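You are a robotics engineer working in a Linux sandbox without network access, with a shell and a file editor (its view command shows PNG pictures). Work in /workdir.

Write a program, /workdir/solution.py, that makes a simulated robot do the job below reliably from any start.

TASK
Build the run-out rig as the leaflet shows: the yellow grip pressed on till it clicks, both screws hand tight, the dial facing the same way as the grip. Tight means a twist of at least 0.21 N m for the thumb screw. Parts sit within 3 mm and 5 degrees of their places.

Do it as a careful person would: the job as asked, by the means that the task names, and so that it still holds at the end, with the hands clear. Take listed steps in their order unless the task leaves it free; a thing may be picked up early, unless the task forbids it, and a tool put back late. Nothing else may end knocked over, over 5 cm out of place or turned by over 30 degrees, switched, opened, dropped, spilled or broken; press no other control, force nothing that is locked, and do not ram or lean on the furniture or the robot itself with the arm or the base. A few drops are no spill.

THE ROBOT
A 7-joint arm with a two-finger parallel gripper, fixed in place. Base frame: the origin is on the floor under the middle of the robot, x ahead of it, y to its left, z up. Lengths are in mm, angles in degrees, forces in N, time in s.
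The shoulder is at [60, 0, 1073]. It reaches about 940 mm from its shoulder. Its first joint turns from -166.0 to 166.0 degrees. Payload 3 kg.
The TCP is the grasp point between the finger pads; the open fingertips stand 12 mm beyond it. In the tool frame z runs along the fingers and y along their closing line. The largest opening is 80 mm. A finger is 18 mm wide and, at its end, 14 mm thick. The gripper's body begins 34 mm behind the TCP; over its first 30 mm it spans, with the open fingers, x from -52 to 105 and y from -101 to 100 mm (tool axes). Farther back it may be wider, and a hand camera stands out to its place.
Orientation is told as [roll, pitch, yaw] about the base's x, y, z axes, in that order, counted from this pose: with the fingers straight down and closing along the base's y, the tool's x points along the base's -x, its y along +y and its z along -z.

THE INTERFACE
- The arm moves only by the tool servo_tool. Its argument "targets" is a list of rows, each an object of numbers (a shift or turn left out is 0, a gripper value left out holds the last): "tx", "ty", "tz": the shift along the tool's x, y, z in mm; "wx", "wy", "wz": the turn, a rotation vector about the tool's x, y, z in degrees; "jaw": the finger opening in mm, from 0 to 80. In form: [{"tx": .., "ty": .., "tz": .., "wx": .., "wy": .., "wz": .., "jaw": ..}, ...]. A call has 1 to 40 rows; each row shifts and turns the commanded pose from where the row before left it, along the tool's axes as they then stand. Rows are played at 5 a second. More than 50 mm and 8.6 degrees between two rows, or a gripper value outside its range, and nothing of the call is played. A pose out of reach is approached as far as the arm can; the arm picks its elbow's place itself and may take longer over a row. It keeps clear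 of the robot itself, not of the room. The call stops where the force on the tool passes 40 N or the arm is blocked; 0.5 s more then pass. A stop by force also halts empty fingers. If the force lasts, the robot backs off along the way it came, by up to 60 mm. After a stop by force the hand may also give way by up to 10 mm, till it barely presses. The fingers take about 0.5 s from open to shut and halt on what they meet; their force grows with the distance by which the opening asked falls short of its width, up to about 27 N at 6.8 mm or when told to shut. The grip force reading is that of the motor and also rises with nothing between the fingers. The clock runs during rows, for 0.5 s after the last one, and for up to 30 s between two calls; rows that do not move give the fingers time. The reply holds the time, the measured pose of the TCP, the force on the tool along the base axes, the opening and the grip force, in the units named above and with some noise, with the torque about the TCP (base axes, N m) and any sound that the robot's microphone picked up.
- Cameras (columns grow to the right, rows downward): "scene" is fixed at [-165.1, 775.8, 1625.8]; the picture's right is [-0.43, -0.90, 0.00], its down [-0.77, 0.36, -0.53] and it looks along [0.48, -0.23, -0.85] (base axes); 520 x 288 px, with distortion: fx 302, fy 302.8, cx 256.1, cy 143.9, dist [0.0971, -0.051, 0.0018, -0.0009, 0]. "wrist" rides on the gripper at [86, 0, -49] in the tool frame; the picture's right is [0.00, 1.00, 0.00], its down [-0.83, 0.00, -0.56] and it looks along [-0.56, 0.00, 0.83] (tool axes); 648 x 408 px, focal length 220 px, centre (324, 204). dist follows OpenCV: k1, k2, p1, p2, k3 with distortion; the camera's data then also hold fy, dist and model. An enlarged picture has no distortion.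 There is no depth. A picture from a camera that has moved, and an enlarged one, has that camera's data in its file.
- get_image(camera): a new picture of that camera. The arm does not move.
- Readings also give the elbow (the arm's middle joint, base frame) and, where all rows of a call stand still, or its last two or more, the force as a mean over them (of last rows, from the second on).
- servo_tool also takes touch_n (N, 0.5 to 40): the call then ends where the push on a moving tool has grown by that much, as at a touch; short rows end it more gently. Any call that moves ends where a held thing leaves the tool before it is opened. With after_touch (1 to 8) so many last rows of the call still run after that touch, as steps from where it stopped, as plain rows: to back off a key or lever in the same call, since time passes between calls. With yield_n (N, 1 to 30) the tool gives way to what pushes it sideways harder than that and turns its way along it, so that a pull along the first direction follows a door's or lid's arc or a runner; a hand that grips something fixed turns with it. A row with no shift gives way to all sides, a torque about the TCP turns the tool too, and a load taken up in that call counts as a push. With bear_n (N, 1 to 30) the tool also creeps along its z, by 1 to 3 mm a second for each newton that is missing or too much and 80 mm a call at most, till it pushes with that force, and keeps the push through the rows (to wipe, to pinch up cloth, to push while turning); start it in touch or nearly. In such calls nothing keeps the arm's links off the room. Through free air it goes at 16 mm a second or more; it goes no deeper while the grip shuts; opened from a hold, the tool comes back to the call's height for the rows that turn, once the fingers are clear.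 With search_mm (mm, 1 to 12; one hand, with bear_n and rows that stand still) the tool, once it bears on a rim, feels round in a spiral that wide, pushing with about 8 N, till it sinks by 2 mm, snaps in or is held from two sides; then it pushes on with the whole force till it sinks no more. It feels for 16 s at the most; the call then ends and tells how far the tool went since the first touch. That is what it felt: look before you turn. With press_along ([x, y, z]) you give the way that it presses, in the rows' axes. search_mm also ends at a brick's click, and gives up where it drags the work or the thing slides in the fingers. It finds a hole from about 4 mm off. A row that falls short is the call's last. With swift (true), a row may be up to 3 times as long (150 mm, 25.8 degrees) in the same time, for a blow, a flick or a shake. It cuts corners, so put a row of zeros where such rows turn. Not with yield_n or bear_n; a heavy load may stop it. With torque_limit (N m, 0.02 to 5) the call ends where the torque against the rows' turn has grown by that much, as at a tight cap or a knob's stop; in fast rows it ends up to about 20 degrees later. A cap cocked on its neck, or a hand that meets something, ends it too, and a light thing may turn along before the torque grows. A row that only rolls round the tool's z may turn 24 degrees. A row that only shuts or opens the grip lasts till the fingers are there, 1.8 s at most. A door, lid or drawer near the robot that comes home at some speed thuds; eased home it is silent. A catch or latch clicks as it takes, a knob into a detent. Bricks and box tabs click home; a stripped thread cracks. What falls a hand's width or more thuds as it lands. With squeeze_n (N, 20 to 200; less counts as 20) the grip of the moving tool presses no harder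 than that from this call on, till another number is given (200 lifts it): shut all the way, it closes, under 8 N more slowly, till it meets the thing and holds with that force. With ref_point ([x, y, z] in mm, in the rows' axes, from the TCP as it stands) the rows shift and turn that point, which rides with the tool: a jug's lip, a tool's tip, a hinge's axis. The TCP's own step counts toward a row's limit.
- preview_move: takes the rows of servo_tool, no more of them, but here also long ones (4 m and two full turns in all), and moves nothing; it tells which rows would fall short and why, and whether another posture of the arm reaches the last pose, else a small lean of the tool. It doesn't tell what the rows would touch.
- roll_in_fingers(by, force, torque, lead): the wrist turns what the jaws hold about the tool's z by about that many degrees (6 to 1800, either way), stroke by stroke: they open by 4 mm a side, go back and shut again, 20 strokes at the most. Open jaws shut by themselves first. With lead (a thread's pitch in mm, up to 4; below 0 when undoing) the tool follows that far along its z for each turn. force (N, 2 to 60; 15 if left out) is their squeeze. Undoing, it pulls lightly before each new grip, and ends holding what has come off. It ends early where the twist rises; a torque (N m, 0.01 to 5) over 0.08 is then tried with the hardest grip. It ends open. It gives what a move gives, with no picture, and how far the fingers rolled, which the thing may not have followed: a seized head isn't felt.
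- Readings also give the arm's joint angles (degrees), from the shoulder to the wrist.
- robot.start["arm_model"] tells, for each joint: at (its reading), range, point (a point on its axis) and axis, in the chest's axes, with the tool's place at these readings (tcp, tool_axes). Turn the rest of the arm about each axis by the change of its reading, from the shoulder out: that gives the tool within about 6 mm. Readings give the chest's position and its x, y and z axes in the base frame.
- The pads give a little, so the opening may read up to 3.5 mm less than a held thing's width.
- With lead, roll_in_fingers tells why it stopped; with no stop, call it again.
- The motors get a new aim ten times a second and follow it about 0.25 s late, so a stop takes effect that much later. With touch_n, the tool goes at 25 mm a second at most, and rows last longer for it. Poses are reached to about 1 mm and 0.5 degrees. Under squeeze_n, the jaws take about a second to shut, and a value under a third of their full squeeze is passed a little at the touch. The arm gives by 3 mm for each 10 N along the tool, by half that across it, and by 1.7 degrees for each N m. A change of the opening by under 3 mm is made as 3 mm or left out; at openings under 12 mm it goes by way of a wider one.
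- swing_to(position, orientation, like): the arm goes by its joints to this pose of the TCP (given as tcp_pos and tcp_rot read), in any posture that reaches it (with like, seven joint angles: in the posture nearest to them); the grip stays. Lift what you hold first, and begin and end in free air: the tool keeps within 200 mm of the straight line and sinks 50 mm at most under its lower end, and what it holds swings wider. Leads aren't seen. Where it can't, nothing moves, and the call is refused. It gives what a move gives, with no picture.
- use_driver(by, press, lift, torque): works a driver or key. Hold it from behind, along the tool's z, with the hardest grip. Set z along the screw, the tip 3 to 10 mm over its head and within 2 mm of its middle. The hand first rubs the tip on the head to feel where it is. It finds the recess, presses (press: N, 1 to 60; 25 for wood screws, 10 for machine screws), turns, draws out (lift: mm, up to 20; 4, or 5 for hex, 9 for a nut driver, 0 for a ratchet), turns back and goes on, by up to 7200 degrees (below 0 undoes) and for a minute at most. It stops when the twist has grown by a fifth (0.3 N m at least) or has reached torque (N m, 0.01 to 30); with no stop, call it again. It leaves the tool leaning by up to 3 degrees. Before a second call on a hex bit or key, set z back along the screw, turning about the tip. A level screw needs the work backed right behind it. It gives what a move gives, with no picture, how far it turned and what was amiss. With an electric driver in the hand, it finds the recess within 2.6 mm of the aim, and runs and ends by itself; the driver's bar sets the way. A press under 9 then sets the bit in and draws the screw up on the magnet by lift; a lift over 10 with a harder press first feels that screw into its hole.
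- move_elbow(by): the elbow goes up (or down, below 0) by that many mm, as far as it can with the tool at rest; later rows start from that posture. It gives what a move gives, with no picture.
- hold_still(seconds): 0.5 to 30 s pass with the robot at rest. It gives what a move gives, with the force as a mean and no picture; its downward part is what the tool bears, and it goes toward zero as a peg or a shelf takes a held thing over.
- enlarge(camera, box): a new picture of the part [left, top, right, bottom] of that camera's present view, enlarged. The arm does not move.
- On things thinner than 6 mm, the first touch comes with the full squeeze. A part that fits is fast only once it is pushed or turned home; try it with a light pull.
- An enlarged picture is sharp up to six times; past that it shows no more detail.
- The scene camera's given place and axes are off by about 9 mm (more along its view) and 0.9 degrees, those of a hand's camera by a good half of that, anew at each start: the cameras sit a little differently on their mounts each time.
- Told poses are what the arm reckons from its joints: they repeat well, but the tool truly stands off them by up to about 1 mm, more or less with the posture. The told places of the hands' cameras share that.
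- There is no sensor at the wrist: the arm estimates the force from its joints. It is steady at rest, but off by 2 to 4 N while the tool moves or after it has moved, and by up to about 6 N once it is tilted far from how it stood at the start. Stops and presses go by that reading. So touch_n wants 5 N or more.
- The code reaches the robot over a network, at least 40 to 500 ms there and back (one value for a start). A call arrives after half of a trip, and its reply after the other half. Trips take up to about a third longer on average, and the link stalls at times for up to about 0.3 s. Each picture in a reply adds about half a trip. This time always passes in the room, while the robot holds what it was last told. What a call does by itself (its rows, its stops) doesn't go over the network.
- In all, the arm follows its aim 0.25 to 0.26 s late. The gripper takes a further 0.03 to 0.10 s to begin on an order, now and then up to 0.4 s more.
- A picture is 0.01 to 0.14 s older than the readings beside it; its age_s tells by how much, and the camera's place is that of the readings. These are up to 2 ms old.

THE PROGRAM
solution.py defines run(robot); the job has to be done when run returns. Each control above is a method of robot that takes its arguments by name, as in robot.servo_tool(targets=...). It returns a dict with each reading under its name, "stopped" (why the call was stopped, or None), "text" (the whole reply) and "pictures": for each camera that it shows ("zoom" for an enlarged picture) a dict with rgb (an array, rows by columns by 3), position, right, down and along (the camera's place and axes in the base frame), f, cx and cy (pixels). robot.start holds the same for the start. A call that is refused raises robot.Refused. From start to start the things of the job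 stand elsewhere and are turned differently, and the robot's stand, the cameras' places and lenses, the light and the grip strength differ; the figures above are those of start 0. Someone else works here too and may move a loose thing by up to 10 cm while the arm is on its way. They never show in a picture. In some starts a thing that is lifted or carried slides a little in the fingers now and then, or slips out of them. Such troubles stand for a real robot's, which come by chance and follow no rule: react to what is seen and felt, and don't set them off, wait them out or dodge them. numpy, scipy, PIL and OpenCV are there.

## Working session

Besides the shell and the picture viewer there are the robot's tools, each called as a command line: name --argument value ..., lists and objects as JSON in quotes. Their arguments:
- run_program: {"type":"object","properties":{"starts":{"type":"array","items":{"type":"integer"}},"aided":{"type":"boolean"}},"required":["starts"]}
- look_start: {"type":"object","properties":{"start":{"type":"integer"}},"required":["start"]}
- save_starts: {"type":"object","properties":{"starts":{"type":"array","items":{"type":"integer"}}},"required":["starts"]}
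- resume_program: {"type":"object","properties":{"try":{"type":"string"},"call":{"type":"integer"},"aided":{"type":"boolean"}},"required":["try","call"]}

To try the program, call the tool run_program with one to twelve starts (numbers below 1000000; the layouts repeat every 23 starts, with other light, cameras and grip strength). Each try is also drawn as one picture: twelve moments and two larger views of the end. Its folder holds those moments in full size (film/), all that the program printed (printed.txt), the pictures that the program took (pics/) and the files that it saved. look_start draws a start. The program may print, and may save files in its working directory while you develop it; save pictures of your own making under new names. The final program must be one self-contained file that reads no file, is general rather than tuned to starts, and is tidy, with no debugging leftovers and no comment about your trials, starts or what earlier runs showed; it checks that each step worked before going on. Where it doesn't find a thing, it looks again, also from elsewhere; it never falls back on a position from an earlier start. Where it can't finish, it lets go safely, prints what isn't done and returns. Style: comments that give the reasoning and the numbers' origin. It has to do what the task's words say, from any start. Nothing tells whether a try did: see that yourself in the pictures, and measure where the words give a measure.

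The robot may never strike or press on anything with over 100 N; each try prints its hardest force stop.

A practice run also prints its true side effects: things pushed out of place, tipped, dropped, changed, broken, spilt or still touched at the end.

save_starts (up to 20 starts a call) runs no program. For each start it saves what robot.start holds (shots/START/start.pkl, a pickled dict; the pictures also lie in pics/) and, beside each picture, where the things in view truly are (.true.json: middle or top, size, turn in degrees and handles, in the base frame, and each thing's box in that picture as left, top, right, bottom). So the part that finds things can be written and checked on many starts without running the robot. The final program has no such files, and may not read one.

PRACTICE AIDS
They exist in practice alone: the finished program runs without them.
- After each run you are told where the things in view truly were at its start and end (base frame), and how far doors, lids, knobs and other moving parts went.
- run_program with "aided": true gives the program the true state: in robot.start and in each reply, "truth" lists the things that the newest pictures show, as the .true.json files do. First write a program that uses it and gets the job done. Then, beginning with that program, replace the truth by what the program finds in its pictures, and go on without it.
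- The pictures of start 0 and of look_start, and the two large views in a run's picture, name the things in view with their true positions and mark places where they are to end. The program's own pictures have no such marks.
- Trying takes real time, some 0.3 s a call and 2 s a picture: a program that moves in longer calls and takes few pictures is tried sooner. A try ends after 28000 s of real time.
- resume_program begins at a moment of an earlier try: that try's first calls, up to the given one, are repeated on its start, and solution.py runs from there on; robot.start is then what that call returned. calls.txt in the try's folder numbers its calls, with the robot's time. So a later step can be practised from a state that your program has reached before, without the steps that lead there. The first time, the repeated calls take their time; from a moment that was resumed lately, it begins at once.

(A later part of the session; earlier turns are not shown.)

```bash
cd /workdir && cat src/j_job.py
```

```text
# ---------------------------------------------------------------- the job

BAR_AXIS = PLATE + 18 + 6 * np.sqrt(2)      # a 12 mm bar in a square notch
BAR_BUTT = STOP_Y - 8
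PILLAR_FOOT = PLATE - 6
BRIDGE_TOP = PILLAR_FOOT + 52 + 12
SCREW_RUN = 5.0                             # from resting on its thread down to the bridge
# N m. Even a weak grip reaches the first twist; the second adds a margin as far as the fingers hold.
TIGHT, FIRM = 0.22, 0.33

# Where to try again if a part comes down on a rim, in mm across and along the closing line.
# The camera judges the first of these directions less well; the chamfers catch about 1 mm.
PECKS = [(0, 0), (1.4, 0), (-1.4, 0), (0, 1.3), (0, -1.3), (2.8, 0), (-2.8, 0),
         (1.5, 1.5), (-1.5, -1.5), (1.5, -1.5), (-1.5, 1.5)]


class Step:
    """A part and its seat on the base.

    depth is how far short of the seat the part may first touch something, rim how far short of
    it the close fit begins.
    """

    def __init__(self, name, kind, seat, rim, depth=None):
        self.name, self.kind, self.seat, self.rim = name, kind, seat, rim
        # The halts on the way in; they are closer for the grip, which needs their room on the table.
        self.marks = (depth or rim) + np.array([14, 10, 7, 4.5, 2.5]) * (0.7 if kind is GRIP else 1)


STEPS = [Step("rear vee block", VEE, shift(0, VEE_Y[0], PLATE), 9),
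         Step("front vee block", VEE, shift(0, VEE_Y[1], PLATE), 9),
         Step("end stop", STOP, shift(0, STOP_Y, PLATE), 9),
         Step("test bar", BAR, shift(0, BAR_BUTT - 3, BAR_AXIS) @ FACING_FRONT, 8, 18),
         Step("grip", GRIP, shift(0, BAR_BUTT - 134, BAR_AXIS) @ FACING_FRONT, 14, 18),
         Step("first pillar", PILLAR, shift(POST_X, POST_Y, PILLAR_FOOT), 6),
         Step("second pillar", PILLAR, shift(-POST_X, POST_Y, PILLAR_FOOT), 6),
         Step("bridge", BRIDGE, shift(0, POST_Y, BRIDGE_TOP - 12), 7),
         Step("first screw", SCREW, shift(POST_X, POST_Y, PILLAR_FOOT), 59, 64),
         Step("second screw", SCREW, shift(-POST_X, POST_Y, PILLAR_FOOT), 59, 64),
         Step("bush", BUSH, shift(0, POST_Y, BRIDGE_TOP - 11), 11),
         Step("dial", DIAL, shift(0, POST_Y, BRIDGE_TOP + 12 - 37), 23, 37)]


class Job:
    def __init__(self, robot):
        self.arm, self.scene = Arm(robot), Scene()
        self.look, self.planner = Lookout(self.arm, self.scene), Planner(self.arm.linkage, self.scene)
        self.base = self.scene.base
        self.fitted = {}        # the thing that each step has put in
        self.done = set()       # the other tasks that are finished
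        self.upset = False      # whether a setback has left the hand and the table in doubt

    # ------------------------------------------------------------ measuring

    def measure_load(self):
        """Measures how the part sits in the fingers, between which it may have slid or swung."""
        arm, load = self.arm, self.arm.load
        now, tcp = arm.pose @ load.pose, arm.pose[:3, 3]
        starts = [shift(*slide) @ about(tcp, turn(arm.pose[:3, 1], swing)) @ now
                  for slide, swing in [(0 * Z, 0), (-4 * Z, 0), (-8 * Z, 0), (4 * Z, 0), (0 * Z, 4), (0 * Z, -4)]]
        found = self.look.measure(load.kind, starts, [1.5, 0.4, 1.5, 0.7, 2.5, 0.7], self.scene.blockers(),
                                  axes=arm.pose, pivot=tcp)[0]
        if found.support < 0.5 or abs(arm.width - load.width) > 2:
            raise Setback(f"the {load.kind.name} has shifted in the fingers")
        load.pose = inv(arm.pose) @ found.pose

    def measure_rig(self):
        """The base's pose as it appears from here: the arm's reckoning differs with its posture."""
        arm, pose = self.arm, self.base.pose
        carried = [(arm.load.kind, arm.pose @ arm.load.pose)] if arm.load else []
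        for thing in [self.base] + [t for t in self.scene.all(BRIDGE) if t.seat is not None]:
            seat = UP if thing is self.base else thing.seat
            found = self.look.measure(thing.kind, [pose @ seat], [1, 1, 0.4, 0.1, 0.1, 0.5],
                                      self.scene.blockers(thing) + carried)[0]
            if found.support > 0.5:
                pose = found.pose @ inv(seat)
            elif found.count > 100:
                raise Setback(f"the {thing.kind.name} is no longer where it was")
        return pose

    def check(self, thing, step, goal):
        """Makes sure that a part sits in its seat, looking from elsewhere too if it seems not to."""
        kind, seat, views = thing.kind, inv(self.base.pose) @ thing.pose, []
        # The bar is free to slide lengthwise; the other parts can stick above their seats.
        out, doubt, play = (-Y, [0.8, 2.5, 0.8], 4) if kind is BAR else (Z, [0.8, 0.8, 2.5], 2.5)
        for attempt in range(3):
            if attempt:
                self.look.vantage(carry(thing.pose, kind.bulk), 150, views, [thing])
                goal = self.measure_rig() @ seat
            starts = [shift(*self.base.pose[:3, :3] @ out * gap) @ goal for gap in (0, 4, 8)]
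            found, colour, view = self.look.measure(kind, starts, doubt + [2, 2, 2], self.scene.blockers(thing),
                                                    axes=self.base.pose)
            views.append(view)
            seen = found.support > (0.5 if colour > 0.3 else 0.68)
            if seen and near(found.pose @ shift(*kind.middle), goal @ shift(*kind.middle), play, 3.5):
                return
        thing.pose = found.pose if seen else None
        raise Setback(f"the {step.name} is not in its seat")

    # ------------------------------------------------------------ taking and leaving

    def grip(self, thing, tool, width, gap):
        """Comes down round a thing with that gap beside each finger, and shuts the fingers on it."""
        arm = self.arm
        arm.jaws(width + 2 * gap)
        aim = arm.home_in(tool, -Z, (45, 32, 22))
        if arm.move(aim, step=5, touch_n=8) and (arm.pose - tool)[2, 3] > 2.5:
            raise Setback(f"a finger has met something beside the {thing.kind.name}")
        arm.jaws(0)
        if abs(arm.width - width + 0.7) > 2.5:      # the pads give a little
            arm.jaws(width + 2 * gap)
            raise Setback(f"the {thing.kind.name} is not between the fingers")

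    def take(self, thing, plan):
        """Takes hold of a thing as planned; gives False if a close look calls for another plan."""
        arm, relief = self.arm, self.look.relief()
        hover = shift(z=70) @ thing.pose @ plan.grasp
        arm.jaws(80 if finger_room(relief, hover[None], 80, 8)[0] > 10 else plan.width + 5)
        arm.travel(hover, relief)
        self.look.confirm(thing)
        tool, relief = thing.pose @ plan.grasp, self.look.relief()
        (cost,), (gap,) = arm.linkage.cost(relief, tool[None], np.array([plan.width]))
        if np.isinf(cost):
            return False
        if not near(arm.pose, shift(z=70) @ tool, 10, 8):
            arm.travel(shift(z=70) @ tool, relief)
        self.grip(thing, tool, plan.width, gap)
        # The fingers centre and square the part; in their plane it stays where it lay.
        miss = to_six(inv(tool) @ arm.pose) * (1, 0, 1, 0, 1, 0)
        arm.load, thing.pose = Load(thing, inv(plan.grasp @ from_six(miss)), arm.width), None
        return True

    def tool_for(self, goal):
        """The tool pose that puts the held part at the goal; a round part is not spun for that."""
        load = self.arm.load
        if not load.kind.period:
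            now = self.arm.pose @ load.pose
            goal = frame(*(swing_onto(now[:3, 2], goal[:3, 2]) @ now)[:3, :3].T, goal[:3, 3])
        return goal @ inv(load.pose)

    def let_go(self, pose, opening):
        arm = self.arm
        arm.load.thing.pose, arm.load = pose, None
        arm.jaws(opening)
        arm.rise(70)
        if finger_room(self.look.relief(), arm.pose[None], 80, 8)[0] > 10:
            arm.jaws(80)        # out of the camera's way

    def lay_down(self, goal, opening):
        """Lays the held part down for a new grasp."""
        arm = self.arm
        arm.travel(shift(z=40) @ goal @ inv(arm.load.pose), self.look.relief())
        planned = self.tool_for(goal)
        try:
            self.measure_load()
        except Setback:
            pass        # it is then laid down by touch alone
        tool = self.tool_for(goal)
        # Whatever has slid, the fingers must not go lower than the table.
        tool[2, 3] += max(0, 1.5 - finger_room(Relief([]), tool[None], arm.width, 0)[0])
        if not arm.move(shift(z=8) @ tool, step=5, touch_n=8):
            arm.move(shift(z=-1) @ tool, step=1.5, touch_n=6)
        pose = tool @ arm.load.pose
        pose[2, 3] -= self.look.relief().room(pose[None], arm.load.kind.corners, 0)[0]
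        self.let_go(pose if near(tool, planned, 10, 10) else None, opening)

    def draw_bar(self, block):
        """Draws the bar most of the way out of its block; puts it back and gives False if the block comes along.

        The light block can cant and lock on the bar. Leaning towards its middle makes that rare.
        """
        arm, start, hole = self.arm, self.arm.aim, (BAR_HOLE, 0, 30)
        arm.move(shift(*(20 * Z + 1.5 * block.pose[:3, 0])) @ start, step=3)
        found = self.look.measure(WHITE_BLOCK, [shift(z=h) @ block.pose for h in (0, 10, 20)], [2, 2, 3, 1, 2, 1],
                                  [(BAR, arm.pose @ arm.load.pose)], axes=block.pose)[0]
        if carry(found.pose - block.pose, hole)[2] < 7:
            return True
        arm.move(start, step=3, touch_n=10)
        self.let_go(block.pose @ shift(BAR_HOLE, 0, 4), 30)
        return False

    def drag(self, plan, riders):
        """Slides the held block aside over the table, with whatever stands in it."""
        arm, load = self.arm, self.arm.load
        before = arm.pose @ load.pose
        arm.move(plan.goal @ inv(before) @ arm.aim, step=4)
        for rider in riders:
            rider.pose = arm.pose @ load.pose @ inv(before) @ rider.pose
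        self.let_go(arm.pose @ load.pose, plan.release)

    # ------------------------------------------------------------ fitting

    def slide_in(self, step, tool, aim, way):
        """Lowers the held part into its seat; gives whether it is in far enough to be let go."""
        arm = self.arm
        for force in (10, 18):      # a chamfer takes the firmer push to draw the part aside
            gap = (tool - arm.pose)[:3, 3] @ way
            if gap < step.rim - 4 or not arm.move(shift(*(4 - step.rim) * way) @ aim, step=1.5, touch_n=force):
                arm.move(shift(*1.5 * way) @ aim, step=1.5 if step.rim < 20 else 3, touch_n=force)
            gap = (tool - arm.pose)[:3, 3] @ way
            if gap < 2:
                break
        return gap < step.rim - 3

    def press_on(self, step, tool, aim, way):
        """Presses the grip onto the bar till it clicks; gives whether it did.

        That takes about 12 N, at which the end stop leans back on its pins by 5 mm. From about
        17 N on it rides up off them, so the push grows by a millimetre at a time.
        """
        arm, idle, clicked = self.arm, self.arm.force, False
        for ahead in [*range(-17, 0, 3), *range(0, 20)]:
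            arm.move(shift(*ahead * way) @ aim, step=1.5, rest=1)
            past, push = (arm.pose - tool)[:3, 3] @ way, (idle - arm.force) @ way
            clicked = any(word in str(arm.reply.get("heard")) for word in ("snap", "click"))
            if clicked or past > 8 or (push > 7 and past < -5):
                break
        # Drawing back to the seat lets the stop stand upright again, with the bar just clear of it.
        for _ in range(4 if clicked else 0):
            past = (arm.pose - tool)[:3, 3] @ way + 0.3
            if past < 0.5:
                break
            ahead -= max(past, ahead - 3)
            arm.move(shift(*ahead * way) @ aim, step=1.5, rest=1)
        return clicked

    def fit_in(self, step, plan, seat):
        """Carries the held part to its seat and puts it in; gives the seat's pose as it appears there."""
        arm, load, relief = self.arm, self.arm.load, self.look.relief()
        way = self.base.pose[:3, 1] if step.kind is GRIP else -Z
        planned = plan.goal @ inv(load.pose)
        arm.travel(shift(*(18 * Z - step.marks[0] * way)) @ planned, relief)
        self.measure_load()
        goal = self.measure_rig() @ seat
        for across, along in PECKS[:2 if step.kind is BAR else None]:      # a vee is hard to miss
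            line = arm.pose[:3, 1]
            tool = self.tool_for(shift(*(across * np.cross(line, way) + along * line)) @ goal)
            if not near(tool, planned, 6, 4) and np.isinf(arm.linkage.cost(relief, tool[None], np.array([arm.width]))[0]):
                raise Setback(f"the {load.kind.name} has shifted too far in the fingers")
            aim = arm.home_in(tool, way, step.marks, load.pose[:3, 3])
            if (self.press_on if step.kind is GRIP else self.slide_in)(step, tool, aim, way):
                self.let_go(plan.goal, plan.release)
                return goal
            arm.move(shift(*-step.marks[0] * way) @ aim, step=5)
            self.measure_load()
        raise Setback(f"the {step.name} does not go in")

    def next_carry(self, step):
        """The thing to carry next for a step, and the plan; it may be a neighbour that is in the way."""
        kind, seat = step.kind, self.base.pose @ step.seat
        seats, run_up = [(seat, 0)], -step.marks[0] * self.base.pose[:3, 1] if kind is GRIP else None
        if kind is DIAL:    # it may go in facing any way, at the price of being turned afterwards
            seats += [(seat @ turn(Z, a), 1.5) for a in range(20, 360, 20)]
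        parts = sorted((t for t in self.scene.loose() if t.kind is kind), key=lambda t: t.distance(seat[:3, 3]))
        if not parts:
            raise Setback(f"the {step.name} is not found")
        for part in parts:
            riders = self.scene.riders(part)
            plan = self.planner.transfer(riders[0], []) if riders else self.planner.transfer(part, seats, run_up)
            if plan:
                return (riders or [part])[0], plan
        for part in parts:
            carry_away = self.planner.hindrance(part, seats, run_up)
            if carry_away:
                return carry_away
        raise Setback(f"no grasp reaches the {step.name}")

    def install(self, step):
        """Brings a part to its seat, with as many changes of grasp as that takes."""
        if self.base.pose is None:
            raise Setback("the base plate is not found")
        for _ in range(8):
            thing, plan = self.next_carry(step)
            riders = self.scene.riders(thing)
            holders = [t for t in self.scene.loose() if t.kind is WHITE_BLOCK and thing in self.scene.riders(t)]
            if not self.take(thing, plan) or (thing.kind is BAR and holders and not self.draw_bar(*holders)):
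                continue
            if thing.kind in HOLDERS:
                self.drag(plan, riders)
                continue
            if self.arm.rise(45, step=8):
                raise Setback(f"the {thing.kind.name} does not come up")
            if not plan.final:
                self.lay_down(plan.goal, plan.release)
                continue
            seat = inv(self.base.pose) @ plan.goal
            goal = self.fit_in(step, plan, seat)
            if step.kind is not GRIP:       # its click is its proof; it then moves with the bar
                self.check(thing, step, goal)
            thing.seat, self.fitted[step] = seat, thing
            return
        raise Setback(f"no way was found to carry the {step.name}")

    # ------------------------------------------------------------ working on fitted parts

    def go_over(self, thing, grasps, width, swing):
        """Goes over a fitted part for a grasp that can swing round it; gives the grasp and the base's pose."""
        grasp = self.planner.twist(thing, grasps, width, swing)
        if grasp is None:
            raise Setback(f"no grasp reaches the {thing.kind.name}")
        self.arm.jaws(80)
        self.arm.travel(shift(z=65) @ thing.pose @ grasp, self.look.relief())
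        return grasp, self.measure_rig()

    def recheck(self, step, rig):
        """Checks a part that was fitted earlier; if it has left its seat, its step is due again."""
        thing = self.fitted[step]
        try:
            self.check(thing, step, rig @ thing.seat)
        except Setback:
            thing.seat = None
            del self.fitted[step]
            raise

    def settle_bar(self):
        """Slides the bar by its grip till it lies just clear of the end stop, and checks that stop."""
        arm, grip = self.arm, self.fitted[STEPS[4]]
        grasps = [T @ shift(z=9) @ turn(Y, tilt) @ TOOL_DOWN for T in GRIP.twins(UP) for tilt in range(0, 360, 10)]
        for _ in range(4):
            grasp, rig = self.go_over(grip, grasps, 30, (0, 0))
            seat, way = rig @ grip.seat, rig[:3, 1]
            found = self.look.measure(GRIP, [shift(*way * d) @ seat for d in (0, -5, 5, -10, -15)],
                                      [0.8, 3, 0.5, 0.5, 0.5, 0.5], self.scene.blockers(grip), axes=rig)[0]
            short = (seat - found.pose)[:3, 3] @ way
            if found.support < 0.5:
                raise Setback("the grip is not seen on the bar")
            if -1 < short < 1.8:
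                return self.recheck(STEPS[2], rig)
            self.grip(grip, found.pose @ grasp, 30, 8)
            arm.move(shift(*way * (short - 0.3)) @ arm.aim, step=1.5, touch_n=6)
            arm.jaws(46)
            arm.rise(65)
        raise Setback("the bar does not come to lie at the end stop")

    def tighten(self, step):
        """Runs a screw down and tightens it, holding its head from above."""
        arm, screw = self.arm, self.fitted[step]
        # At this height the fingertips stay 4 mm over the bridge when the screw is home.
        grasps = [shift(z=85) @ turn(Z, a) @ TOOL_DOWN for a in range(0, 360, 20)]
        grasp, rig = self.go_over(screw, grasps, 28, (-110, 110))
        found = self.look.measure(SCREW, [rig @ screw.seat @ shift(z=-d) for d in (0, 3, 5)], [0.5, 0.5, 2, 0.5, 0.5, 0.5],
                                  self.scene.blockers(screw))[0]
        self.grip(screw, shift(z=np.clip((found.pose - rig @ screw.seat)[2, 3], -5, 0)) @ rig @ screw.seat @ grasp, 28, 8)
        for _ in range(4):      # the thread's pitch is 1 mm
            stopped = arm.read(arm.robot.roll_in_fingers(by=900, lead=1, torque=TIGHT))
            if stopped:
                break
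        tight = "torque asked" in str(stopped)
        if tight:
            arm.read(arm.robot.roll_in_fingers(by=40, lead=1, torque=FIRM))
        arm.jaws(44)
        arm.rise(65)
        if not tight:
            raise Setback(f"the {step.name} has not come tight ({stopped})")
        arm.jaws(80)
        screw.pose = self.base.pose @ screw.seat @ shift(z=-SCREW_RUN)
        self.check(screw, step, self.measure_rig() @ screw.seat @ shift(z=-SCREW_RUN))
        screw.seat = screw.seat @ shift(z=-SCREW_RUN)

    def face_dial(self):
        """Turns the dial in its bush till it faces the way of the grip."""
        arm, dial = self.arm, self.fitted[STEPS[-1]]
        # Across the bezel, 7 mm over its middle, so that the palm clears the dial's cap.
        grasps = [shift(0, -4, 78) @ turn(Z, a) @ TOOL_DOWN for a in (90, -90)]
        for _ in range(6):
            swing = -heading(dial.seat[:3, 0])
            if self.planner.twist(dial, grasps, 56, (0, swing)) is None:
                swing /= 2      # the wrist hasn't the range for all of it at once
            grasp, rig = self.go_over(dial, grasps, 56, (0, swing))
            found = self.look.measure(DIAL, [rig @ dial.seat @ turn(Z, a) for a in (0, -10, 10)],
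                                      [0.8, 0.8, 1, 1, 1, 8], self.scene.blockers(dial))[0]
            if found.support < 0.55:
                raise Setback("the dial is not seen in its bush")
            facing = heading((inv(rig) @ found.pose)[:3, 0])
            if abs(facing) < 2:
                return
            swing += (heading(dial.seat[:3, 0]) - facing + 180) % 360 - 180
            pose = rig @ STEPS[-1].seat @ turn(Z, facing)
            self.grip(dial, pose @ grasp, 56, 8)
            start, axis = arm.aim, pose[:3, 3] + (arm.aim - arm.pose)[:3, 3]
            arm.move(*[about(axis, turn(Z, a)) @ start for a in np.linspace(0, swing, 2 + int(abs(swing) / 7))[1:]])
            dial.seat = STEPS[-1].seat @ turn(Z, facing - rotvec(inv(start) @ arm.pose)[2])
            dial.pose = self.base.pose @ dial.seat
            arm.jaws(72)
            arm.rise(65)
        raise Setback("the dial does not come to face the front")

    # ------------------------------------------------------------ the whole

    def clear_hand(self):
        """Draws the hand up, and lays down whatever it holds."""
        arm = self.arm
        if arm.pose[2, 3] < TABLE + 220:
            arm.rise(60)
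        if arm.load:
            goal = self.planner.resting_place(arm.load.thing, arm.load.pose, arm.width)
            if goal is None:    # as it is, then, with its lowest point on the table
                goal = arm.pose @ arm.load.pose
                corners = carry(goal, arm.load.kind.corners)
                goal = shift(*self.planner.free_spot(arm.load.thing) - [*corners.mean(0)[:2], corners[:, 2].min()]) @ goal
            self.lay_down(goal, arm.width + 18)

    def tasks(self):
        """What there is to do, in the leaflet's order, as (name, step or None, action)."""
        tasks = [("finding the parts", None, self.look.take_stock)]
        for step in STEPS:
            tasks.append((f"fitting the {step.name}", step, partial(self.install, step)))
            if step.kind is GRIP:
                tasks.append(("laying the bar at its stop", None, self.settle_bar))
            if step is STEPS[9]:
                tasks += [(f"tightening the {s.name}", None, partial(self.tighten, s)) for s in STEPS[8:10]]
        return tasks + [("turning the dial to the front", None, self.face_dial)]

    def build(self):
        """Works through the tasks, starting afresh after a setback; gives those that are left undone."""
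        setbacks = Counter()
        while True:
            left = [task for task in self.tasks() if task[0] not in self.done and task[1] not in self.fitted]
            if not left or setbacks[left[0][0]] >= 6:
                return [name for name, _, _ in left]
            name, step, action = left[0]
            try:
                if self.upset:
                    self.clear_hand()
                    if self.done:
                        self.look.refresh(wide=setbacks[name] > 1)
                self.upset = False
                action()
                if step is None:
                    self.done.add(name)
            except Exception as setback:     # whatever went wrong, the hand is then cleared safely
                print(f"Setback in {name}: {setback}.")
                setbacks[name] += 1
                self.upset = True


def run(robot):
    job = Job(robot)
    left = job.build()
    try:
        job.clear_hand()
    except Exception as setback:
        print(f"Setback in clearing the hand: {setback}.")
    print("Not done: " + ", ".join(left) + "." if left else "The rig is built.")
```

```bash
cd /workdir && cat src/e_scene.py
```

```text
# ---------------------------------------------------------------- the things on the table

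def nearest_views(views, point):
    """The three views that have a point nearest to their middle."""
    return sorted(views, key=lambda v: np.abs((v.project(point) - v.centre) / v.size).max())[:3]


class Thing:
    """One part or fixture. pose is None while its place is unknown; seat is its pose on the
    base once it is fitted, and home where it stood before it was nudged."""

    def __init__(self, kind, pose=None):
        self.kind, self.pose, self.seat, self.home = kind, pose, None, None

    @property
    def middle(self):
        return carry(self.pose, self.kind.middle)

    def distance(self, point):
        return np.linalg.norm(carry(self.pose, self.kind.bulk) - point, axis=1).min()


class Relief:
    """The height of the tallest thing over each square millimetre of the table."""

    LOW, SIZE = (-500, -700), (2000, 1800)

    def __init__(self, things):
        self.height = np.full(self.SIZE, TABLE, np.float32)
        self.grown = {0: self.height}
        for thing in things:
            for normals, offsets, corners in thing.kind.solids:
                normals = normals @ thing.pose[:3, :3].T
                offsets = offsets + normals @ thing.pose[:3, 3] + 0.3     # half a cell, so that no rim is missed
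                cells = self.cells(carry(thing.pose, corners))
                (i0, j0), (i1, j1) = np.min(cells, 1), np.max(cells, 1) + 1
                i, j = np.mgrid[i0:i1, j0:j1]
                rise = np.where(np.abs(normals[:, 2]) < 1e-6, 1e-6, normals[:, 2])
                z = (offsets - (np.dstack([j, i]) + self.LOW) @ normals[:, :2].T) / rise
                top, bottom = z[..., rise > 0].min(-1), z[..., rise < 0].max(-1)
                patch = self.height[i0:i1, j0:j1]
                patch[:] = np.maximum(patch, np.where(top > bottom, top - 0.3, TABLE))

    def cells(self, points):
        j, i = ((points[..., k] + (0.5 - self.LOW[k])).astype(np.int32) for k in (0, 1))
        return np.clip(i, 0, self.SIZE[0] - 1), np.clip(j, 0, self.SIZE[1] - 1)

    def under(self, points, within=0):
        """The greatest height within so many mm sideways of each point."""
        if within not in self.grown:
            form = cv2.MORPH_ELLIPSE if within < 10 else cv2.MORPH_RECT
            self.grown[within] = cv2.dilate(self.height, cv2.getStructuringElement(form, (2 * within + 1,) * 2))
        return self.grown[within][self.cells(points)]

    def room(self, poses, skin, within):
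        """For each pose, how high a body stays over all that is within so many mm of it sideways."""
        rooms = [np.zeros(0)]
        for k in range(0, len(poses), 200):
            points = carry_all(poses[k:k + 200], skin)
            rooms.append((points[..., 2] - self.under(points, within)).min(1))
        return np.concatenate(rooms)


class Scene:
    """What is known of the table and the things on it."""

    def __init__(self):
        # Large things come first: they hide and carry the small ones.
        self.things = [Thing(kind) for kind in (LEAFLET, BASE, WHITE_BLOCK, BLACK_BLOCK, BRIDGE, DIAL, STOP, GRIP,
                                                BUSH, PILLAR, PILLAR, BAR, VEE, VEE, SCREW, SCREW)]
        self.base, self.tones, self.outline = self.all(BASE)[0], None, None

    def all(self, kind):
        return [t for t in self.things if t.kind is kind]

    def known(self, *left_out):
        return [t for t in self.things if t.pose is not None and t not in left_out]

    def blockers(self, *left_out):
        return [(t.kind, t.pose) for t in self.known(*left_out)]

    def loose(self, *left_out):
        """The known things that can be gripped and aren't yet part of the rig."""
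        return [t for t in self.known(*left_out) if t.seat is None and t.kind.holds]

    def riders(self, thing):
        """The loose things that stand on or in this one."""
        relief = Relief([thing])
        return [t for t in self.loose(thing) if relief.under(t.middle, 3) > TABLE + 1 and t.middle[2] > thing.middle[2] + 8]

    @contextmanager
    def supposing(self, poses):
        """Lets things stand at other poses for a while, or (with None) be gone."""
        real = {thing: thing.pose for thing in poses}
        try:
            for thing in poses:
                thing.pose = poses[thing]
            yield
        finally:
            for thing in poses:
                thing.pose = real[thing]

    def learn_table(self, views):
        """The table's tones, which follow the light and the camera's cast, and its outline."""
        tones = np.vstack([view.tones[::4, ::4].reshape(-1, 3) for view in views])
        self.tones = np.median(tones[np.abs(tones[:, 1] - np.percentile(tones[:, 1], 85)) < 0.06], 0)
        cells = np.dstack([*np.mgrid[-500:1300:5, -700:1300:5], np.full((360, 400), TABLE)])
        green = seen = 0
        for view in views:
            pixels = view.project(cells)
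            inside = view.inside(pixels)
            green, seen = green + inside * view.sample(view.coloured("table", self.tones), pixels) / 255, seen + inside
        solid = cv2.morphologyEx((green > 0.7 * seen).astype(np.uint8), cv2.MORPH_OPEN, np.ones((5, 5)))
        self.outline = cv2.convexHull(cells[solid > 0, :2].astype(np.float32))[:, 0]

    def inset(self, points):
        """How far points lie inside the table's outline."""
        inward = unit((np.roll(self.outline, -1, 0) - self.outline) @ [[0, 1], [-1, 0]])
        return (points[..., :2] @ inward.T - (self.outline * inward).sum(1)).min(-1)

    def guesses(self, thing, views, rest, relief, on_top):
        """Rough poses in one way of lying, with scores: a search over places and headings."""
        kind, blockers = thing.kind, self.blockers(thing)
        core = carry(rest, kind.core)
        rest = shift(-core[0], -core[1]) @ rest
        step = np.clip(kind.radius / 14, 3, 15)
        low, high = self.outline.min(0), self.outline.max(0)
        cells = np.mgrid[low[0]:high[0]:step, low[1]:high[1]:step].reshape(2, -1).T
        cells = np.c_[cells, relief.under(cells)]
        cells = cells[((cells[:, 2] > TABLE + 1) == on_top) & (cells[:, 2] < TABLE + 45)]
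        spots = cells + core[2] * Z
        share = np.array([view.sample(view.coloured(kind.colour, self.tones, 11), view.project(spots))
                          * view.inside(view.project(spots), 8) for view in views]) / 255
        keep = np.flatnonzero(share.max(0) > 0.4)
        keep = keep[self.inset(cells[keep]) > 12 - kind.radius / 3]
        seen = np.array([view.unhidden(spots[keep], blockers) for view in views]).reshape(len(views), -1)
        cells = cells[keep[(share[:, keep] * seen).sum(0) > 0.3 * np.maximum(seen.sum(0), 1)]]

        upright = abs(rest[2, 2]) > 0.99
        headings = [0] if upright and not kind.period else np.arange(0, kind.period if upright else 360, 12)
        tiles = np.unique(np.floor(cells[:, :2] / (30 * step)), axis=0, return_inverse=True)[1].ravel()
        out = []
        for tile in np.unique(tiles):
            places = cells[tiles == tile]
            middle = places.mean(0)
            near = nearest_views(views, middle)
            scores = np.array([[1, 0.5, 0.6] @ self.scores(kind, shift(*middle) @ turn(Z, yaw) @ rest,
                                                           places - middle, near[:2], step) for yaw in headings])
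            for _ in range(2):
                k, i = np.unravel_index(scores.argmax(), scores.shape)
                out.append((scores[k, i], shift(*places[i]) @ turn(Z, headings[k]) @ rest, step))
                scores[:, np.linalg.norm(places - places[i], axis=1) < 6 * step] = 0
        return [g for g in out if g[0] > 0]

    def narrow(self, kind, T, views, step):
        """A rough pose, improved on ever finer grids."""
        swing = 6.0
        while step > 2:
            step = min(step / 2, 6)
            offsets = step * np.mgrid[-8:9, -8:9, 0:1].reshape(3, -1).T
            poses = [about(carry(T, kind.middle), turn(Z, k * swing)) @ T for k in (0, -0.5, 0.5, -1, 1)]
            scores = np.array([[1, 0.1, 0.3] @ self.scores(kind, P, offsets, views, step) for P in poses])
            k, i = np.unravel_index((scores - 1e-3 * np.linalg.norm(offsets, axis=1)).argmax(), scores.shape)
            T, swing = shift(*offsets[i]) @ poses[k], swing / 2
        return T

    def scores(self, kind, T, offsets, views, step, blockers=()):
        """For the part at T, moved by each offset: the shares of its edges that show within
        about step mm, of its bulk that has its colour, and of its surroundings that are table."""
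        corners = carry(T, kind.corners)
        ways = np.linspace(0, 2 * np.pi, 12, endpoint=False)
        ways = (3 + 1.5 * step) * np.c_[np.cos(ways), np.sin(ways)]
        rim = cv2.convexHull((corners[:, None, :2] + ways).reshape(-1, 2).astype(np.float32))[:, 0]
        rim = np.vstack([rim, rim[:1]])
        run = np.r_[0, np.cumsum(np.linalg.norm(np.diff(rim, axis=0), axis=1))]
        marks = np.linspace(0, run[-1], 40, endpoint=False)
        halo = np.c_[np.interp(marks, run, rim[:, 0]), np.interp(marks, run, rim[:, 1]), np.full(40, TABLE)]
        bulk = carry(T, kind.bulk)
        sums, counts = np.outer([0, 0, 3.0], np.ones(len(offsets))), np.full((3, len(offsets)), 5.0)
        for view in views:
            scale = view.f / np.linalg.norm(T[:3, 3] - view.eye)
            points, _, normals = (a[::1 + len(a) // 80] for a in view.edges(kind, T, blockers))
            layer = np.round(np.arctan2(normals[:, 1], normals[:, 0]) * 8 / np.pi).astype(int) % 8
            tests = ((points, view.directed(int(np.ceil(0.6 * step * scale))), layer),
                     (bulk[view.unhidden(bulk, blockers)], view.coloured(kind.colour, self.tones)),
                     (halo[view.unhidden(halo, [(kind, T), *blockers])], view.coloured("table", self.tones)))
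            for k, (cloud, image, *index) in enumerate(tests):
                pixels = view.project(cloud + offsets[:, None])
                inside = view.inside(pixels)
                sums[k] += (view.sample(image, pixels, *index) * inside).sum(1) / 255
                counts[k] += inside.sum(1)
        return sums / counts

    def clashes(self, thing, T):
        """Whether the thing at T would stand inside another one."""
        points = carry(T, thing.kind.bulk)
        for kind, pose in self.blockers(thing):
            local = carry(inv(pose), points)
            if np.any([(local @ n.T < o - 1).all(1) for n, o, _ in kind.solids], 0).mean() > 0.25:
                return True
        return False

    def search(self, thing, views, thorough=False):
        """Poses that the thing may have, as (merit, fit), the likeliest first.

        A thorough search also tries its unusual ways of lying and the tops of flat things.
        """
        kind, blockers = thing.kind, self.blockers(thing)
        relief = Relief(t for t in self.known(thing) if t.kind in (LEAFLET, BASE, BRIDGE, *HOLDERS))
        cases = itertools.product(kind.rests, (False, True)) if thorough else [(kind.rests[0], False)]
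        guesses = [g for rest, on_top in cases for g in self.guesses(thing, views, rest, relief, on_top)]
        guesses = [g for g in sorted(guesses, key=lambda g: -g[0]) if not self.clashes(thing, g[1])][:5]
        if kind in (BASE, *HOLDERS):    # only pins and holes tell their sides apart
            guesses = [(score, T @ turn(Z, a), step) for score, T, step in guesses[:2]
                       for a in range(0, 360, 90 if kind is BASE else 180)]
        return self.rate(thing, [self.narrow(kind, T, nearest_views(views, T[:3, 3]), step)
                                 for _, T, step in guesses], views)

    def rate(self, thing, poses, views):
        """Fits the thing from each pose; gives (merit, fit) pairs, the best first."""
        kind, blockers, found = thing.kind, self.blockers(thing), []
        for T in poses:
            near = [v for v in views if v.inside(v.project(carry(T, kind.bulk))).mean() > 0.1]
            result = fit(kind, T, near, [5, 5, 0.5, 0.05, 0.05, 5], 2.5, blockers)
            _, colour, clear = self.scores(kind, result.pose, np.zeros((1, 3)), near, 2.5, blockers)[:, 0]
            found.append((result.support + 0.3 * colour + 0.3 * clear, result))
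        return sorted(found, key=lambda f: -f[0])
```

```bash
cd /workdir && cat /tmp/mk.py; echo ------; cat /tmp/ev.py; echo -----; cat dev/fits.py; echo ----; cat dev/det.py; echo ---; cat dev/h0.py; cat dev/lg.sh
```

```text
exec(open('/workdir/dev/fits.py').read())
rng=np.random.default_rng(0); D=[]
BAD={'024_start46':{115,118,126,128,138,150,161,164,514,516,526,534,537,539,549,557,559,561,571,584,613,617,621},'022_start7':set(range(105,999))}
for run in sys.argv[2:]:
    for n,tag in tags(run).items():
        f=f'/workdir/runs/{run}/v{n:03d}.pkl'
        if not os.path.exists(f): continue
        v,k,T,bl=loadv(f)
        if k in(BASE,WHITE_BLOCK): continue
        bad=n in BAD.get(run,())
        if tag=='confirm' and k in (STOP,GRIP,PILLAR,BAR,VEE) and run>'024':   # the log's overlay is of the flipped try
            a,b=fit(k,T,[v],[5,5,.5,.05,.05,5],2.5,bl),fit(k,T@about(k.middle,OVER),[v],[5,5,.5,.05,.05,5],2.5,bl); T=(a if a.support>b.support+.06 else b).pose
        D.append((f,tag,k.name,'real false' if bad else 'true',T))
        if bad: continue
        for j in range(2):
            m=carry(T,k.middle)
            S=about(m,turn(unit(rng.normal(size=3)),rng.uniform(40,120)))@T if j else shift(*unit(rng.normal(size=3))*rng.uniform(6,12))@T
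            r=fit(k,S,[v],[3,3,2,2,2,3],3,bl)
            d=np.linalg.norm(carry(r.pose,k.middle)-m); a=angle(r.pose[:3,2],T[:3,2])
            if d>4 or 15<a<165: D.append((f,tag,k.name,'false',r.pose))
pickle.dump(D,open(sys.argv[1],'wb')); print(len(D))
------
exec(open('/workdir/dev/fits.py').read())
D=pickle.load(open('/tmp/d1.pkl','rb'))+pickle.load(open('/tmp/d2.pkl','rb'))
def metrics(v,k,T,bl):
    pts,px,nm=v.edges(k,T,bl)
    if len(pts)<6: return [0]*5
    sc=v.f/carry(inv(v.pose),pts)[:,2]; s=np.median(sc)
    off,con,dr=v.steps(px,nm,max(2.5,.4*s)); ok=np.abs(off)<np.maximum(1.5,.5*sc); N=len(pts)+20
    out=[]
    a=np.arange(8)*np.pi/8; W=(nm@[np.cos(a),np.sin(a)])**4
    for c,o,w in((2.5,0.0,.008),(2,.004,.01)):
        h=ok*np.clip((con-c*dr-o)/w,0,1); out.append(h.sum()/N); out.append(((h@W)/(W.sum(0)+6)).min()/2+out[-1]/2)
    out.append(((h@W)/(W.sum(0)+6)).min())
    return out
R=[]; last=None
for f,tag,kn,lab,T in D:
    if f!=last: v,k,_,bl=loadv(f); last=f
    R.append((f,tag,kn,lab,metrics(v,k,T,bl)))
pickle.dump(R,open('/tmp/r.pkl','wb'))
for kn in sorted({r[2] for r in R}):
    t=np.array([r[4] for r in R if r[2]==kn and r[3]=='true']); f=np.array([r[4] for r in R if r[2]==kn and r[3]!='true'])
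    print(f'{kn:12}',len(t),len(f),' | '.join(f'{t[:,i].min():.2f} {np.percentile(t[:,i],15):.2f} {np.median(t[:,i]):.2f} / {np.percentile(f[:,i],85):.2f} {f[:,i].max():.2f}' for i in range(t.shape[1])))
for r in R:
    if (r[3]=='true' and r[4][1]<.42) or (r[3]!='true' and r[4][1]>.42) or (r[3]=='real false' and r[4][1]>.3): print(r[0][14:],r[1:4],np.array(r[4]))
-----
# dataset of saved close-ups: loadv(file) -> view, kind, pose, blockers
exec(open('/workdir/dev/tools.py').read())
KINDS={k.name:k for k in (BASE,LEAFLET,WHITE_BLOCK,BLACK_BLOCK,VEE,STOP,BAR,GRIP,PILLAR,BRIDGE,SCREW,BUSH,DIAL,FINGER)}
def loadv(f):
    jpg,pose,fl,c,tool,items,bl=pickle.load(open(f,'rb'))
    v=View(dict(rgb=cv2.imdecode(jpg,1)[:,:,::-1],right=pose[:3,0],down=pose[:3,1],along=pose[:3,2],position=pose[:3,3],f=fl,cx=c[0]+.5,cy=c[1]+.5)); v.tool=tool; v.file=f
    v.blockers=[(FINGER,T) for n,T in bl if n=='finger']
    return v,KINDS[items[0][0]],items[0][1],[(KINDS[n],T) for n,T in bl if n!='finger']
def tags(run):
    out={}
    for l in open(f'/workdir/runs/{run}/log.txt'):
        w=l.split()
        if len(w)>2 and w[1] in('measure','confirm'): out[int(w[0][1:-1])]='held' if w[2]=='held' else w[1]
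    return out
----
exec(open('/workdir/dev/tools.py').read())
import time
def alltruth(run):
    s=int(run.split('start')[1]); d={}
    for t in json.load(open(f'/workdir/shots/{s}/pics/000_scene.true.json'))['things']+truth(run): d[(t['name'],tuple(t['centre']))]=t
    return list(d.values())
for run in [RUNS[int(a)] for a in sys.argv[1:]]:
    S,C=survey(run); tr=alltruth(run); sc=Scene(); sc.learn_table(S); out=[]; t00=time.time()
    fix=pickle.load(open(f'/tmp/scene_{run}.pkl','rb'))[-1]
    for v in S+C: v.pose=v.told@fix
    for th in sc.things:
        t0=time.time(); f=sc.search(th,S) if th.kind is not BAR else sc.rate(th,[sc.all(WHITE_BLOCK)[0].pose@shift(x,0,4) for x in (-75,75)],S)
        if not f or f[0][0]<(1.05 if th.kind is not BAR else 0.7): f=sc.search(th,S,True)
        if not f: out.append(f'{th.kind.name}:NONE'); continue
        th.pose=f[0][1].pose
        c=[t for t in tr if NAMES[t['name']] is th.kind]
        e=min([np.linalg.norm(th.middle-t['centre']) for t in c],default=-1)
        nxt=[m for m,r in f if np.linalg.norm(carry(r.pose,th.kind.middle)-th.middle)>25]
        
        if f[0][0]<1.2 or e>4 or time.time()-t0>8 or (nxt and nxt[0]>1.05 and (th is sc.all(th.kind)[-1])): out.append(f'{th.kind.name[:5]}:{f[0][0]:.2f}/{f[0][1].support:.2f}/{nxt[0] if nxt else 0:.2f} e{e:.0f}{"!!!" if e>6 else ""} {time.time()-t0:.0f}s')
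    print(run,round(time.time()-t00),' | '.join(out),flush=True)
    pickle.dump([(t.kind.name,t.pose) for t in sc.things]+[sc.tones,sc.outline,fix],open(f'/tmp/scene_{run}.pkl','wb'))
    sheet([overlay(v,sc.blockers(),1) for v in S],3,f'/tmp/det_{run}.png')
---
SKIP+=['tightening']
#!/bin/bash
# lg.sh RUN [from] [to] : filtered log
awk -F'[][]' -v a=${2:-0} -v b=${3:-99999} '$2>=a && $2<=b' runs/$1/log.txt | grep -v '\. servo [0-9]* t .* w [0-9.]* $' | grep -v 'touch_n=10 t .* w [0-9.]* $' | grep -v '\. enlar' | grep -v '\. lag' | sed 's/ cpu [0-9.]*$//; s/  */ /g' | cut -c1-200
```

```bash
cd /workdir && cat src/c_parts.py
```

```text
# ---------------------------------------------------------------- the kit

# Sizes were measured in calibrated close-ups of the parts.
TABLE = 740.0
PLATE = 20.0                    # top of the base plate above the table
POST_X, POST_Y = 55.0, -5.0     # the pillars' counterbores; the rig's front is the base's -y
VEE_Y, STOP_Y = (31.0, -41.0), 61.0
BAR_HOLE = -75.0                # along the white block
FACING_FRONT = frame(X, Z, -Y)  # lays a part's z axis along -y
SPARE = 1.0                     # penalty of a hold that serves to move a part but not to fit it


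class Kind(Shape):
    """A sort of part.

    It looks the same after a turn by `period` degrees about its z axis (0: round). rests are
    the ways it can lie on a level surface, the usual one first. holds are the places for the
    fingers: (middle of the touch, closing line, width, penalty).
    """

    def __init__(self, name, colour, period):
        super().__init__(name)
        self.colour, self.period, self.rests, self.holds = colour, period, [], []

    @cached_property
    def bulk(self):
        """Forty points spread through the part, drawn in from its surface."""
        points = np.random.default_rng(0).uniform(self.corners.min(0), self.corners.max(0), (20000, 3))
        return points[np.any([(points @ n.T < o - 1).all(1) for n, o, _ in self.solids], 0)][:40]

    @cached_property
    def grasps(self):
        """Tool poses in the part's frame, with their widths and penalties."""
        out = []
        for point, line, width, penalty in self.holds:
            ahead = unit(np.cross(line, X if line is Y else Y))
            # Of a round part's two mirrored grasps one is the other, spun by half a turn.
            sides = (1,) if not self.period and line is not Z else (1, -1)
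            for tilt, side in itertools.product(range(0, 360, 9), sides):
                z = carry(turn(line, tilt), ahead)
                tool = frame(np.cross(side * line, z), side * line, z, point)
                # Nearer the fingertips the hold is weaker, but they clear what the part rests on.
                for dx, dz in ((0, 0), (0, 3.5), (0, 6), (4, 3.5), (-4, 3.5)):
                    out.append((tool @ shift(-dx, 0, -dz), width, penalty + 0.011 * dz ** 2 + 0.05 * abs(dx)))
        return tuple(np.array(a) for a in zip(*out))

    def twins(self, T, step=15):
        """The poses in which the part looks as it does at T."""
        return np.array([T @ turn(Z, a) for a in range(0, 360, self.period or step)])

    def lies(self, *turns):
        for T in turns:
            x, y, _ = carry(T, self.middle)
            self.rests.append(shift(-x, -y, -carry(T, self.corners)[:, 2].min()) @ T)
        return self

    def held(self, line, width, penalty, *points):
        self.holds += [(np.array(p, float), line, width, penalty) for p in points]
        return self


def make_base():
    kind = Kind("base", "slate", 360).box(150, 150, 2, PLATE, 1, gap=3).block((-70, 70), (-70, 70), (0, 2))
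    for x in (-POST_X, POST_X):
        kind.ring(10.2, PLATE, shift(x, POST_Y)).ring(9.2, PLATE - 0.3, shift(x, POST_Y))
    for (x, y), side in itertools.product([(12, VEE_Y[0]), (12, VEE_Y[1]), (8, STOP_Y)], (1, -1)):
        kind.rod(3, PLATE, 29, shift(side * x, y), rims=(0, 1.3))
    return kind.lies(UP)


def make_holder(name, colour, height, holes):
    kind = Kind(name, colour, 360).box(200, 56, 0, height, 1, gap=3)
    for x, radius in holes:
        kind.ring(radius, height, shift(x))
    return kind.held(Y, 56, 0, *((x, 0, height - 10) for x in (0, -35, 35))).lies(UP)


def make_leaflet():
    board = shift(y=-96.5, z=2) @ turn(X, 60)
    kind = Kind("leaflet", "white", 360).block((-210, 210), (0, 302), (-3, 0), board)
    corners = [(-210, 0, 0), (210, 0, 0), (210, 302, 0), (-210, 302, 0)]
    for a, b in zip(corners, corners[1:] + corners[:1]):
        kind.line(a, b, board, gap=5)
    kind.core = carry(board, (0, 20, 0))    # often only its foot is in view
    return kind.block((-210, 210), (-92, 96.5), (0, 2)).lies(UP)


def make_vee():
    kind = Kind("vee block", "steel", 180)
    kind.wire([(-20, 0), (20, 0), (20, 33), (15, 33), (0, 18), (-15, 33), (-20, 33)], -11, 11, FACING_FRONT)
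    for half in (UP, turn(Z, 180)):
        kind.solid([(0, 0), (20, 0), (20, 33), (15, 33), (0, 18)], -11, 11, half @ FACING_FRONT)
        kind.ring(3.6, 0, half @ shift(12))
    kind.held(X, 40, 0, (0, 0, 19)).held(Y, 22, 0.3, (0, 0, 14)).held(X, 40, SPARE, (0, 5, 26), (0, 5, 7))
    return kind.lies(UP, turn(X, 90), turn(Y, 90), OVER)


def make_stop():
    kind = Kind("end stop", "red", 180).box(30, 16, 0, 38, 1).ring(3.6, 0, shift(8)).ring(3.6, 0, shift(-8))
    kind.held(X, 30, 0, (0, 0, 24)).held(Y, 16, 0.3, (0, 0, 24))
    kind.held(X, 30, SPARE, (0, 3, 31), (0, 3, 7)).held(Y, 16, SPARE, (8, 0, 31), (8, 0, 7))
    return kind.lies(UP, turn(X, 90), turn(Y, 90), OVER)


def make_bar():
    kind = Kind("test bar", "steel", 0).rod(6, 0, 134, rims=(0.8, 0.5)).rod(4, 134, 148, rims=(None, 1.2))
    kind.held(Y, 12, 0, (0, 0, 64)).held(Y, 12, 0.3, (0, 0, 72), (0, 0, 54))
    return kind.lies(turn(Y, 90))


def make_grip():
    kind = Kind("grip", "yellow", 0).rod(15.2, 0, 18, rims=(1.2, 1.2)).ring(4.5, 0)
    kind.held(Y, 30, 0, (0, 0, 9)).held(Y, 30, 0.2, (0, 0, 13))
    return kind.lies(UP, OVER, turn(Y, 90))


def make_pillar():
    kind = Kind("pillar", "blue", 0).rod(9, 0, 52, rims=(1, 0.5)).rod(6, 52, 59, rims=(0, 1)).ring(3.8, 59)
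    kind.held(Y, 18, 0, (0, 0, 40)).held(Y, 18, SPARE, (0, 0, 15)).held(Z, 59, SPARE, (0, 0, 29.5))
    return kind.lies(UP, turn(Y, 90), OVER)


def make_bridge():
    kind = Kind("bridge", "black", 180).box(140, 26, 0, 12, 0.8, gap=2)
    for (x, radius), z in itertools.product([(-POST_X, 7.1), (0, 8.1), (POST_X, 7.1)], (0, 12)):
        kind.ring(radius, z, shift(x))
    kind.held(Y, 26, 0, (0, 0, 8)).held(Y, 26, 0.8, (22, 0, 8), (-22, 0, 8)).held(Z, 12, 0.5, (20, 0, 6))
    return kind.lies(UP, turn(X, 90))


def make_screw():
    kind = Kind("thumb screw", "steel", 0).rod(2.9, 0, 69, rims=(1.2, 0)).ring(2.9, 15).rod(9.45, 69, 77)
    kind.rod(13.9, 77, 90, rims=(0, 1.5))
    kind.held(Y, 28, 0, (0, 0, 83.5)).held(Y, 6, SPARE, (0, 0, 55)).held(Z, 21, SPARE, (9, 0, 79.5), (-9, 0, 79.5))
    return kind.lies(turn(Y, 81.8), OVER)


def make_bush():
    kind = Kind("bush", "brass", 0).rod(7, 0, 11, rims=(0.8, 0)).rod(11, 11, 23, rims=(0.8, 0.8))
    kind.ring(5.7, 23).ring(4.1, 22.4).ring(4.1, 0)
    kind.held(Y, 22, 0, (0, 0, 18)).held(Y, 14, SPARE, (0, 0, 3))
    return kind.lies(UP, OVER, turn(Y, 90))


def make_dial():
    body = shift(z=71) @ FACING_FRONT
    kind = Kind("dial", "white", 360).rod(2, 0, 14, rims=(0.8, None)).rod(4, 14, 37, rims=(0.8, 0))
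    kind.rod(7.5, 37, 46, rims=(0, None)).rod(4, 96, 106, rims=(None, 0.5))
    kind.rod(28, 4.5, 9.5, body, rims=(0, None)).ring(25.3, 10, body).rod(26.7, -10, 4.5, body, rims=(0, None))
    kind.held(X, 56, 0, (0, -4, 71)).held(X, 56, 0.6, (0, 1, 71)).held(Y, 20, 0.5, (0, 0, 80))
    for slant in (-50, -25, 25, 50):
        kind.held(carry(turn(Y, slant), X), 56, SPARE, (0, -4, 71))
    return kind.lies(turn(X, -90), turn(X, 90))


UP, OVER = np.eye(4), turn(X, 180)
BASE, LEAFLET = make_base(), make_leaflet()
WHITE_BLOCK = make_holder("white block", "white", 30, [(BAR_HOLE, 7), (-20, 10), (30, 10), (78, 8)])
BLACK_BLOCK = make_holder("black block", "black", 42, [(-75, 4), (-10, 4), (65, 5)])
HOLDERS = WHITE_BLOCK, BLACK_BLOCK
VEE, STOP, BAR, GRIP, PILLAR = make_vee(), make_stop(), make_bar(), make_grip(), make_pillar()
BRIDGE, SCREW, BUSH, DIAL = make_bridge(), make_screw(), make_bush(), make_dial()
```

```bash
cd /workdir && cat dev/build.py; ls dev; cat dev/hlog.py 2>/dev/null | head -80; ls runs/024_start46/t*.pkl | tr '\n' ' '
```

```text
# usage: build.py [harness.py] [state.pkl] : concatenates src (+ a practice harness, + a saved state) into solution.py
import glob,sys,base64
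s=''.join(open(f).read() for f in sorted(glob.glob('/workdir/src/[a-z]_*.py')))
if len(sys.argv)>1:
    st=base64.b64encode(open(sys.argv[2],'rb').read()).decode() if len(sys.argv)>2 else ''
    s+=f'\n\nSTATE="{st}"\n'+open('/workdir/dev/log.py').read()+open(sys.argv[1]).read()
compile(s,'solution.py','exec'); open('/workdir/solution.py','w').write(s)
build.py
det.py
drops.py
fits.py
h0.py
h1.py
h2.py
h3.py
h4.py
h5.py
lg.sh
lib0.py
log.py
mont.py
plan.py
scenes
sub.py
tools.py
runs/024_start46/t00.pkl runs/024_start46/t01.pkl runs/024_start46/t02.pkl runs/024_start46/t03.pkl runs/024_start46/t04.pkl runs/024_start46/t05.pkl runs/024_start46/t06.pkl runs/024_start46/t07.pkl runs/024_start46/t08.pkl runs/024_start46/t09.pkl runs/024_start46/t10.pkl runs/024_start46/t11.pkl runs/024_start46/t14.pkl 
```

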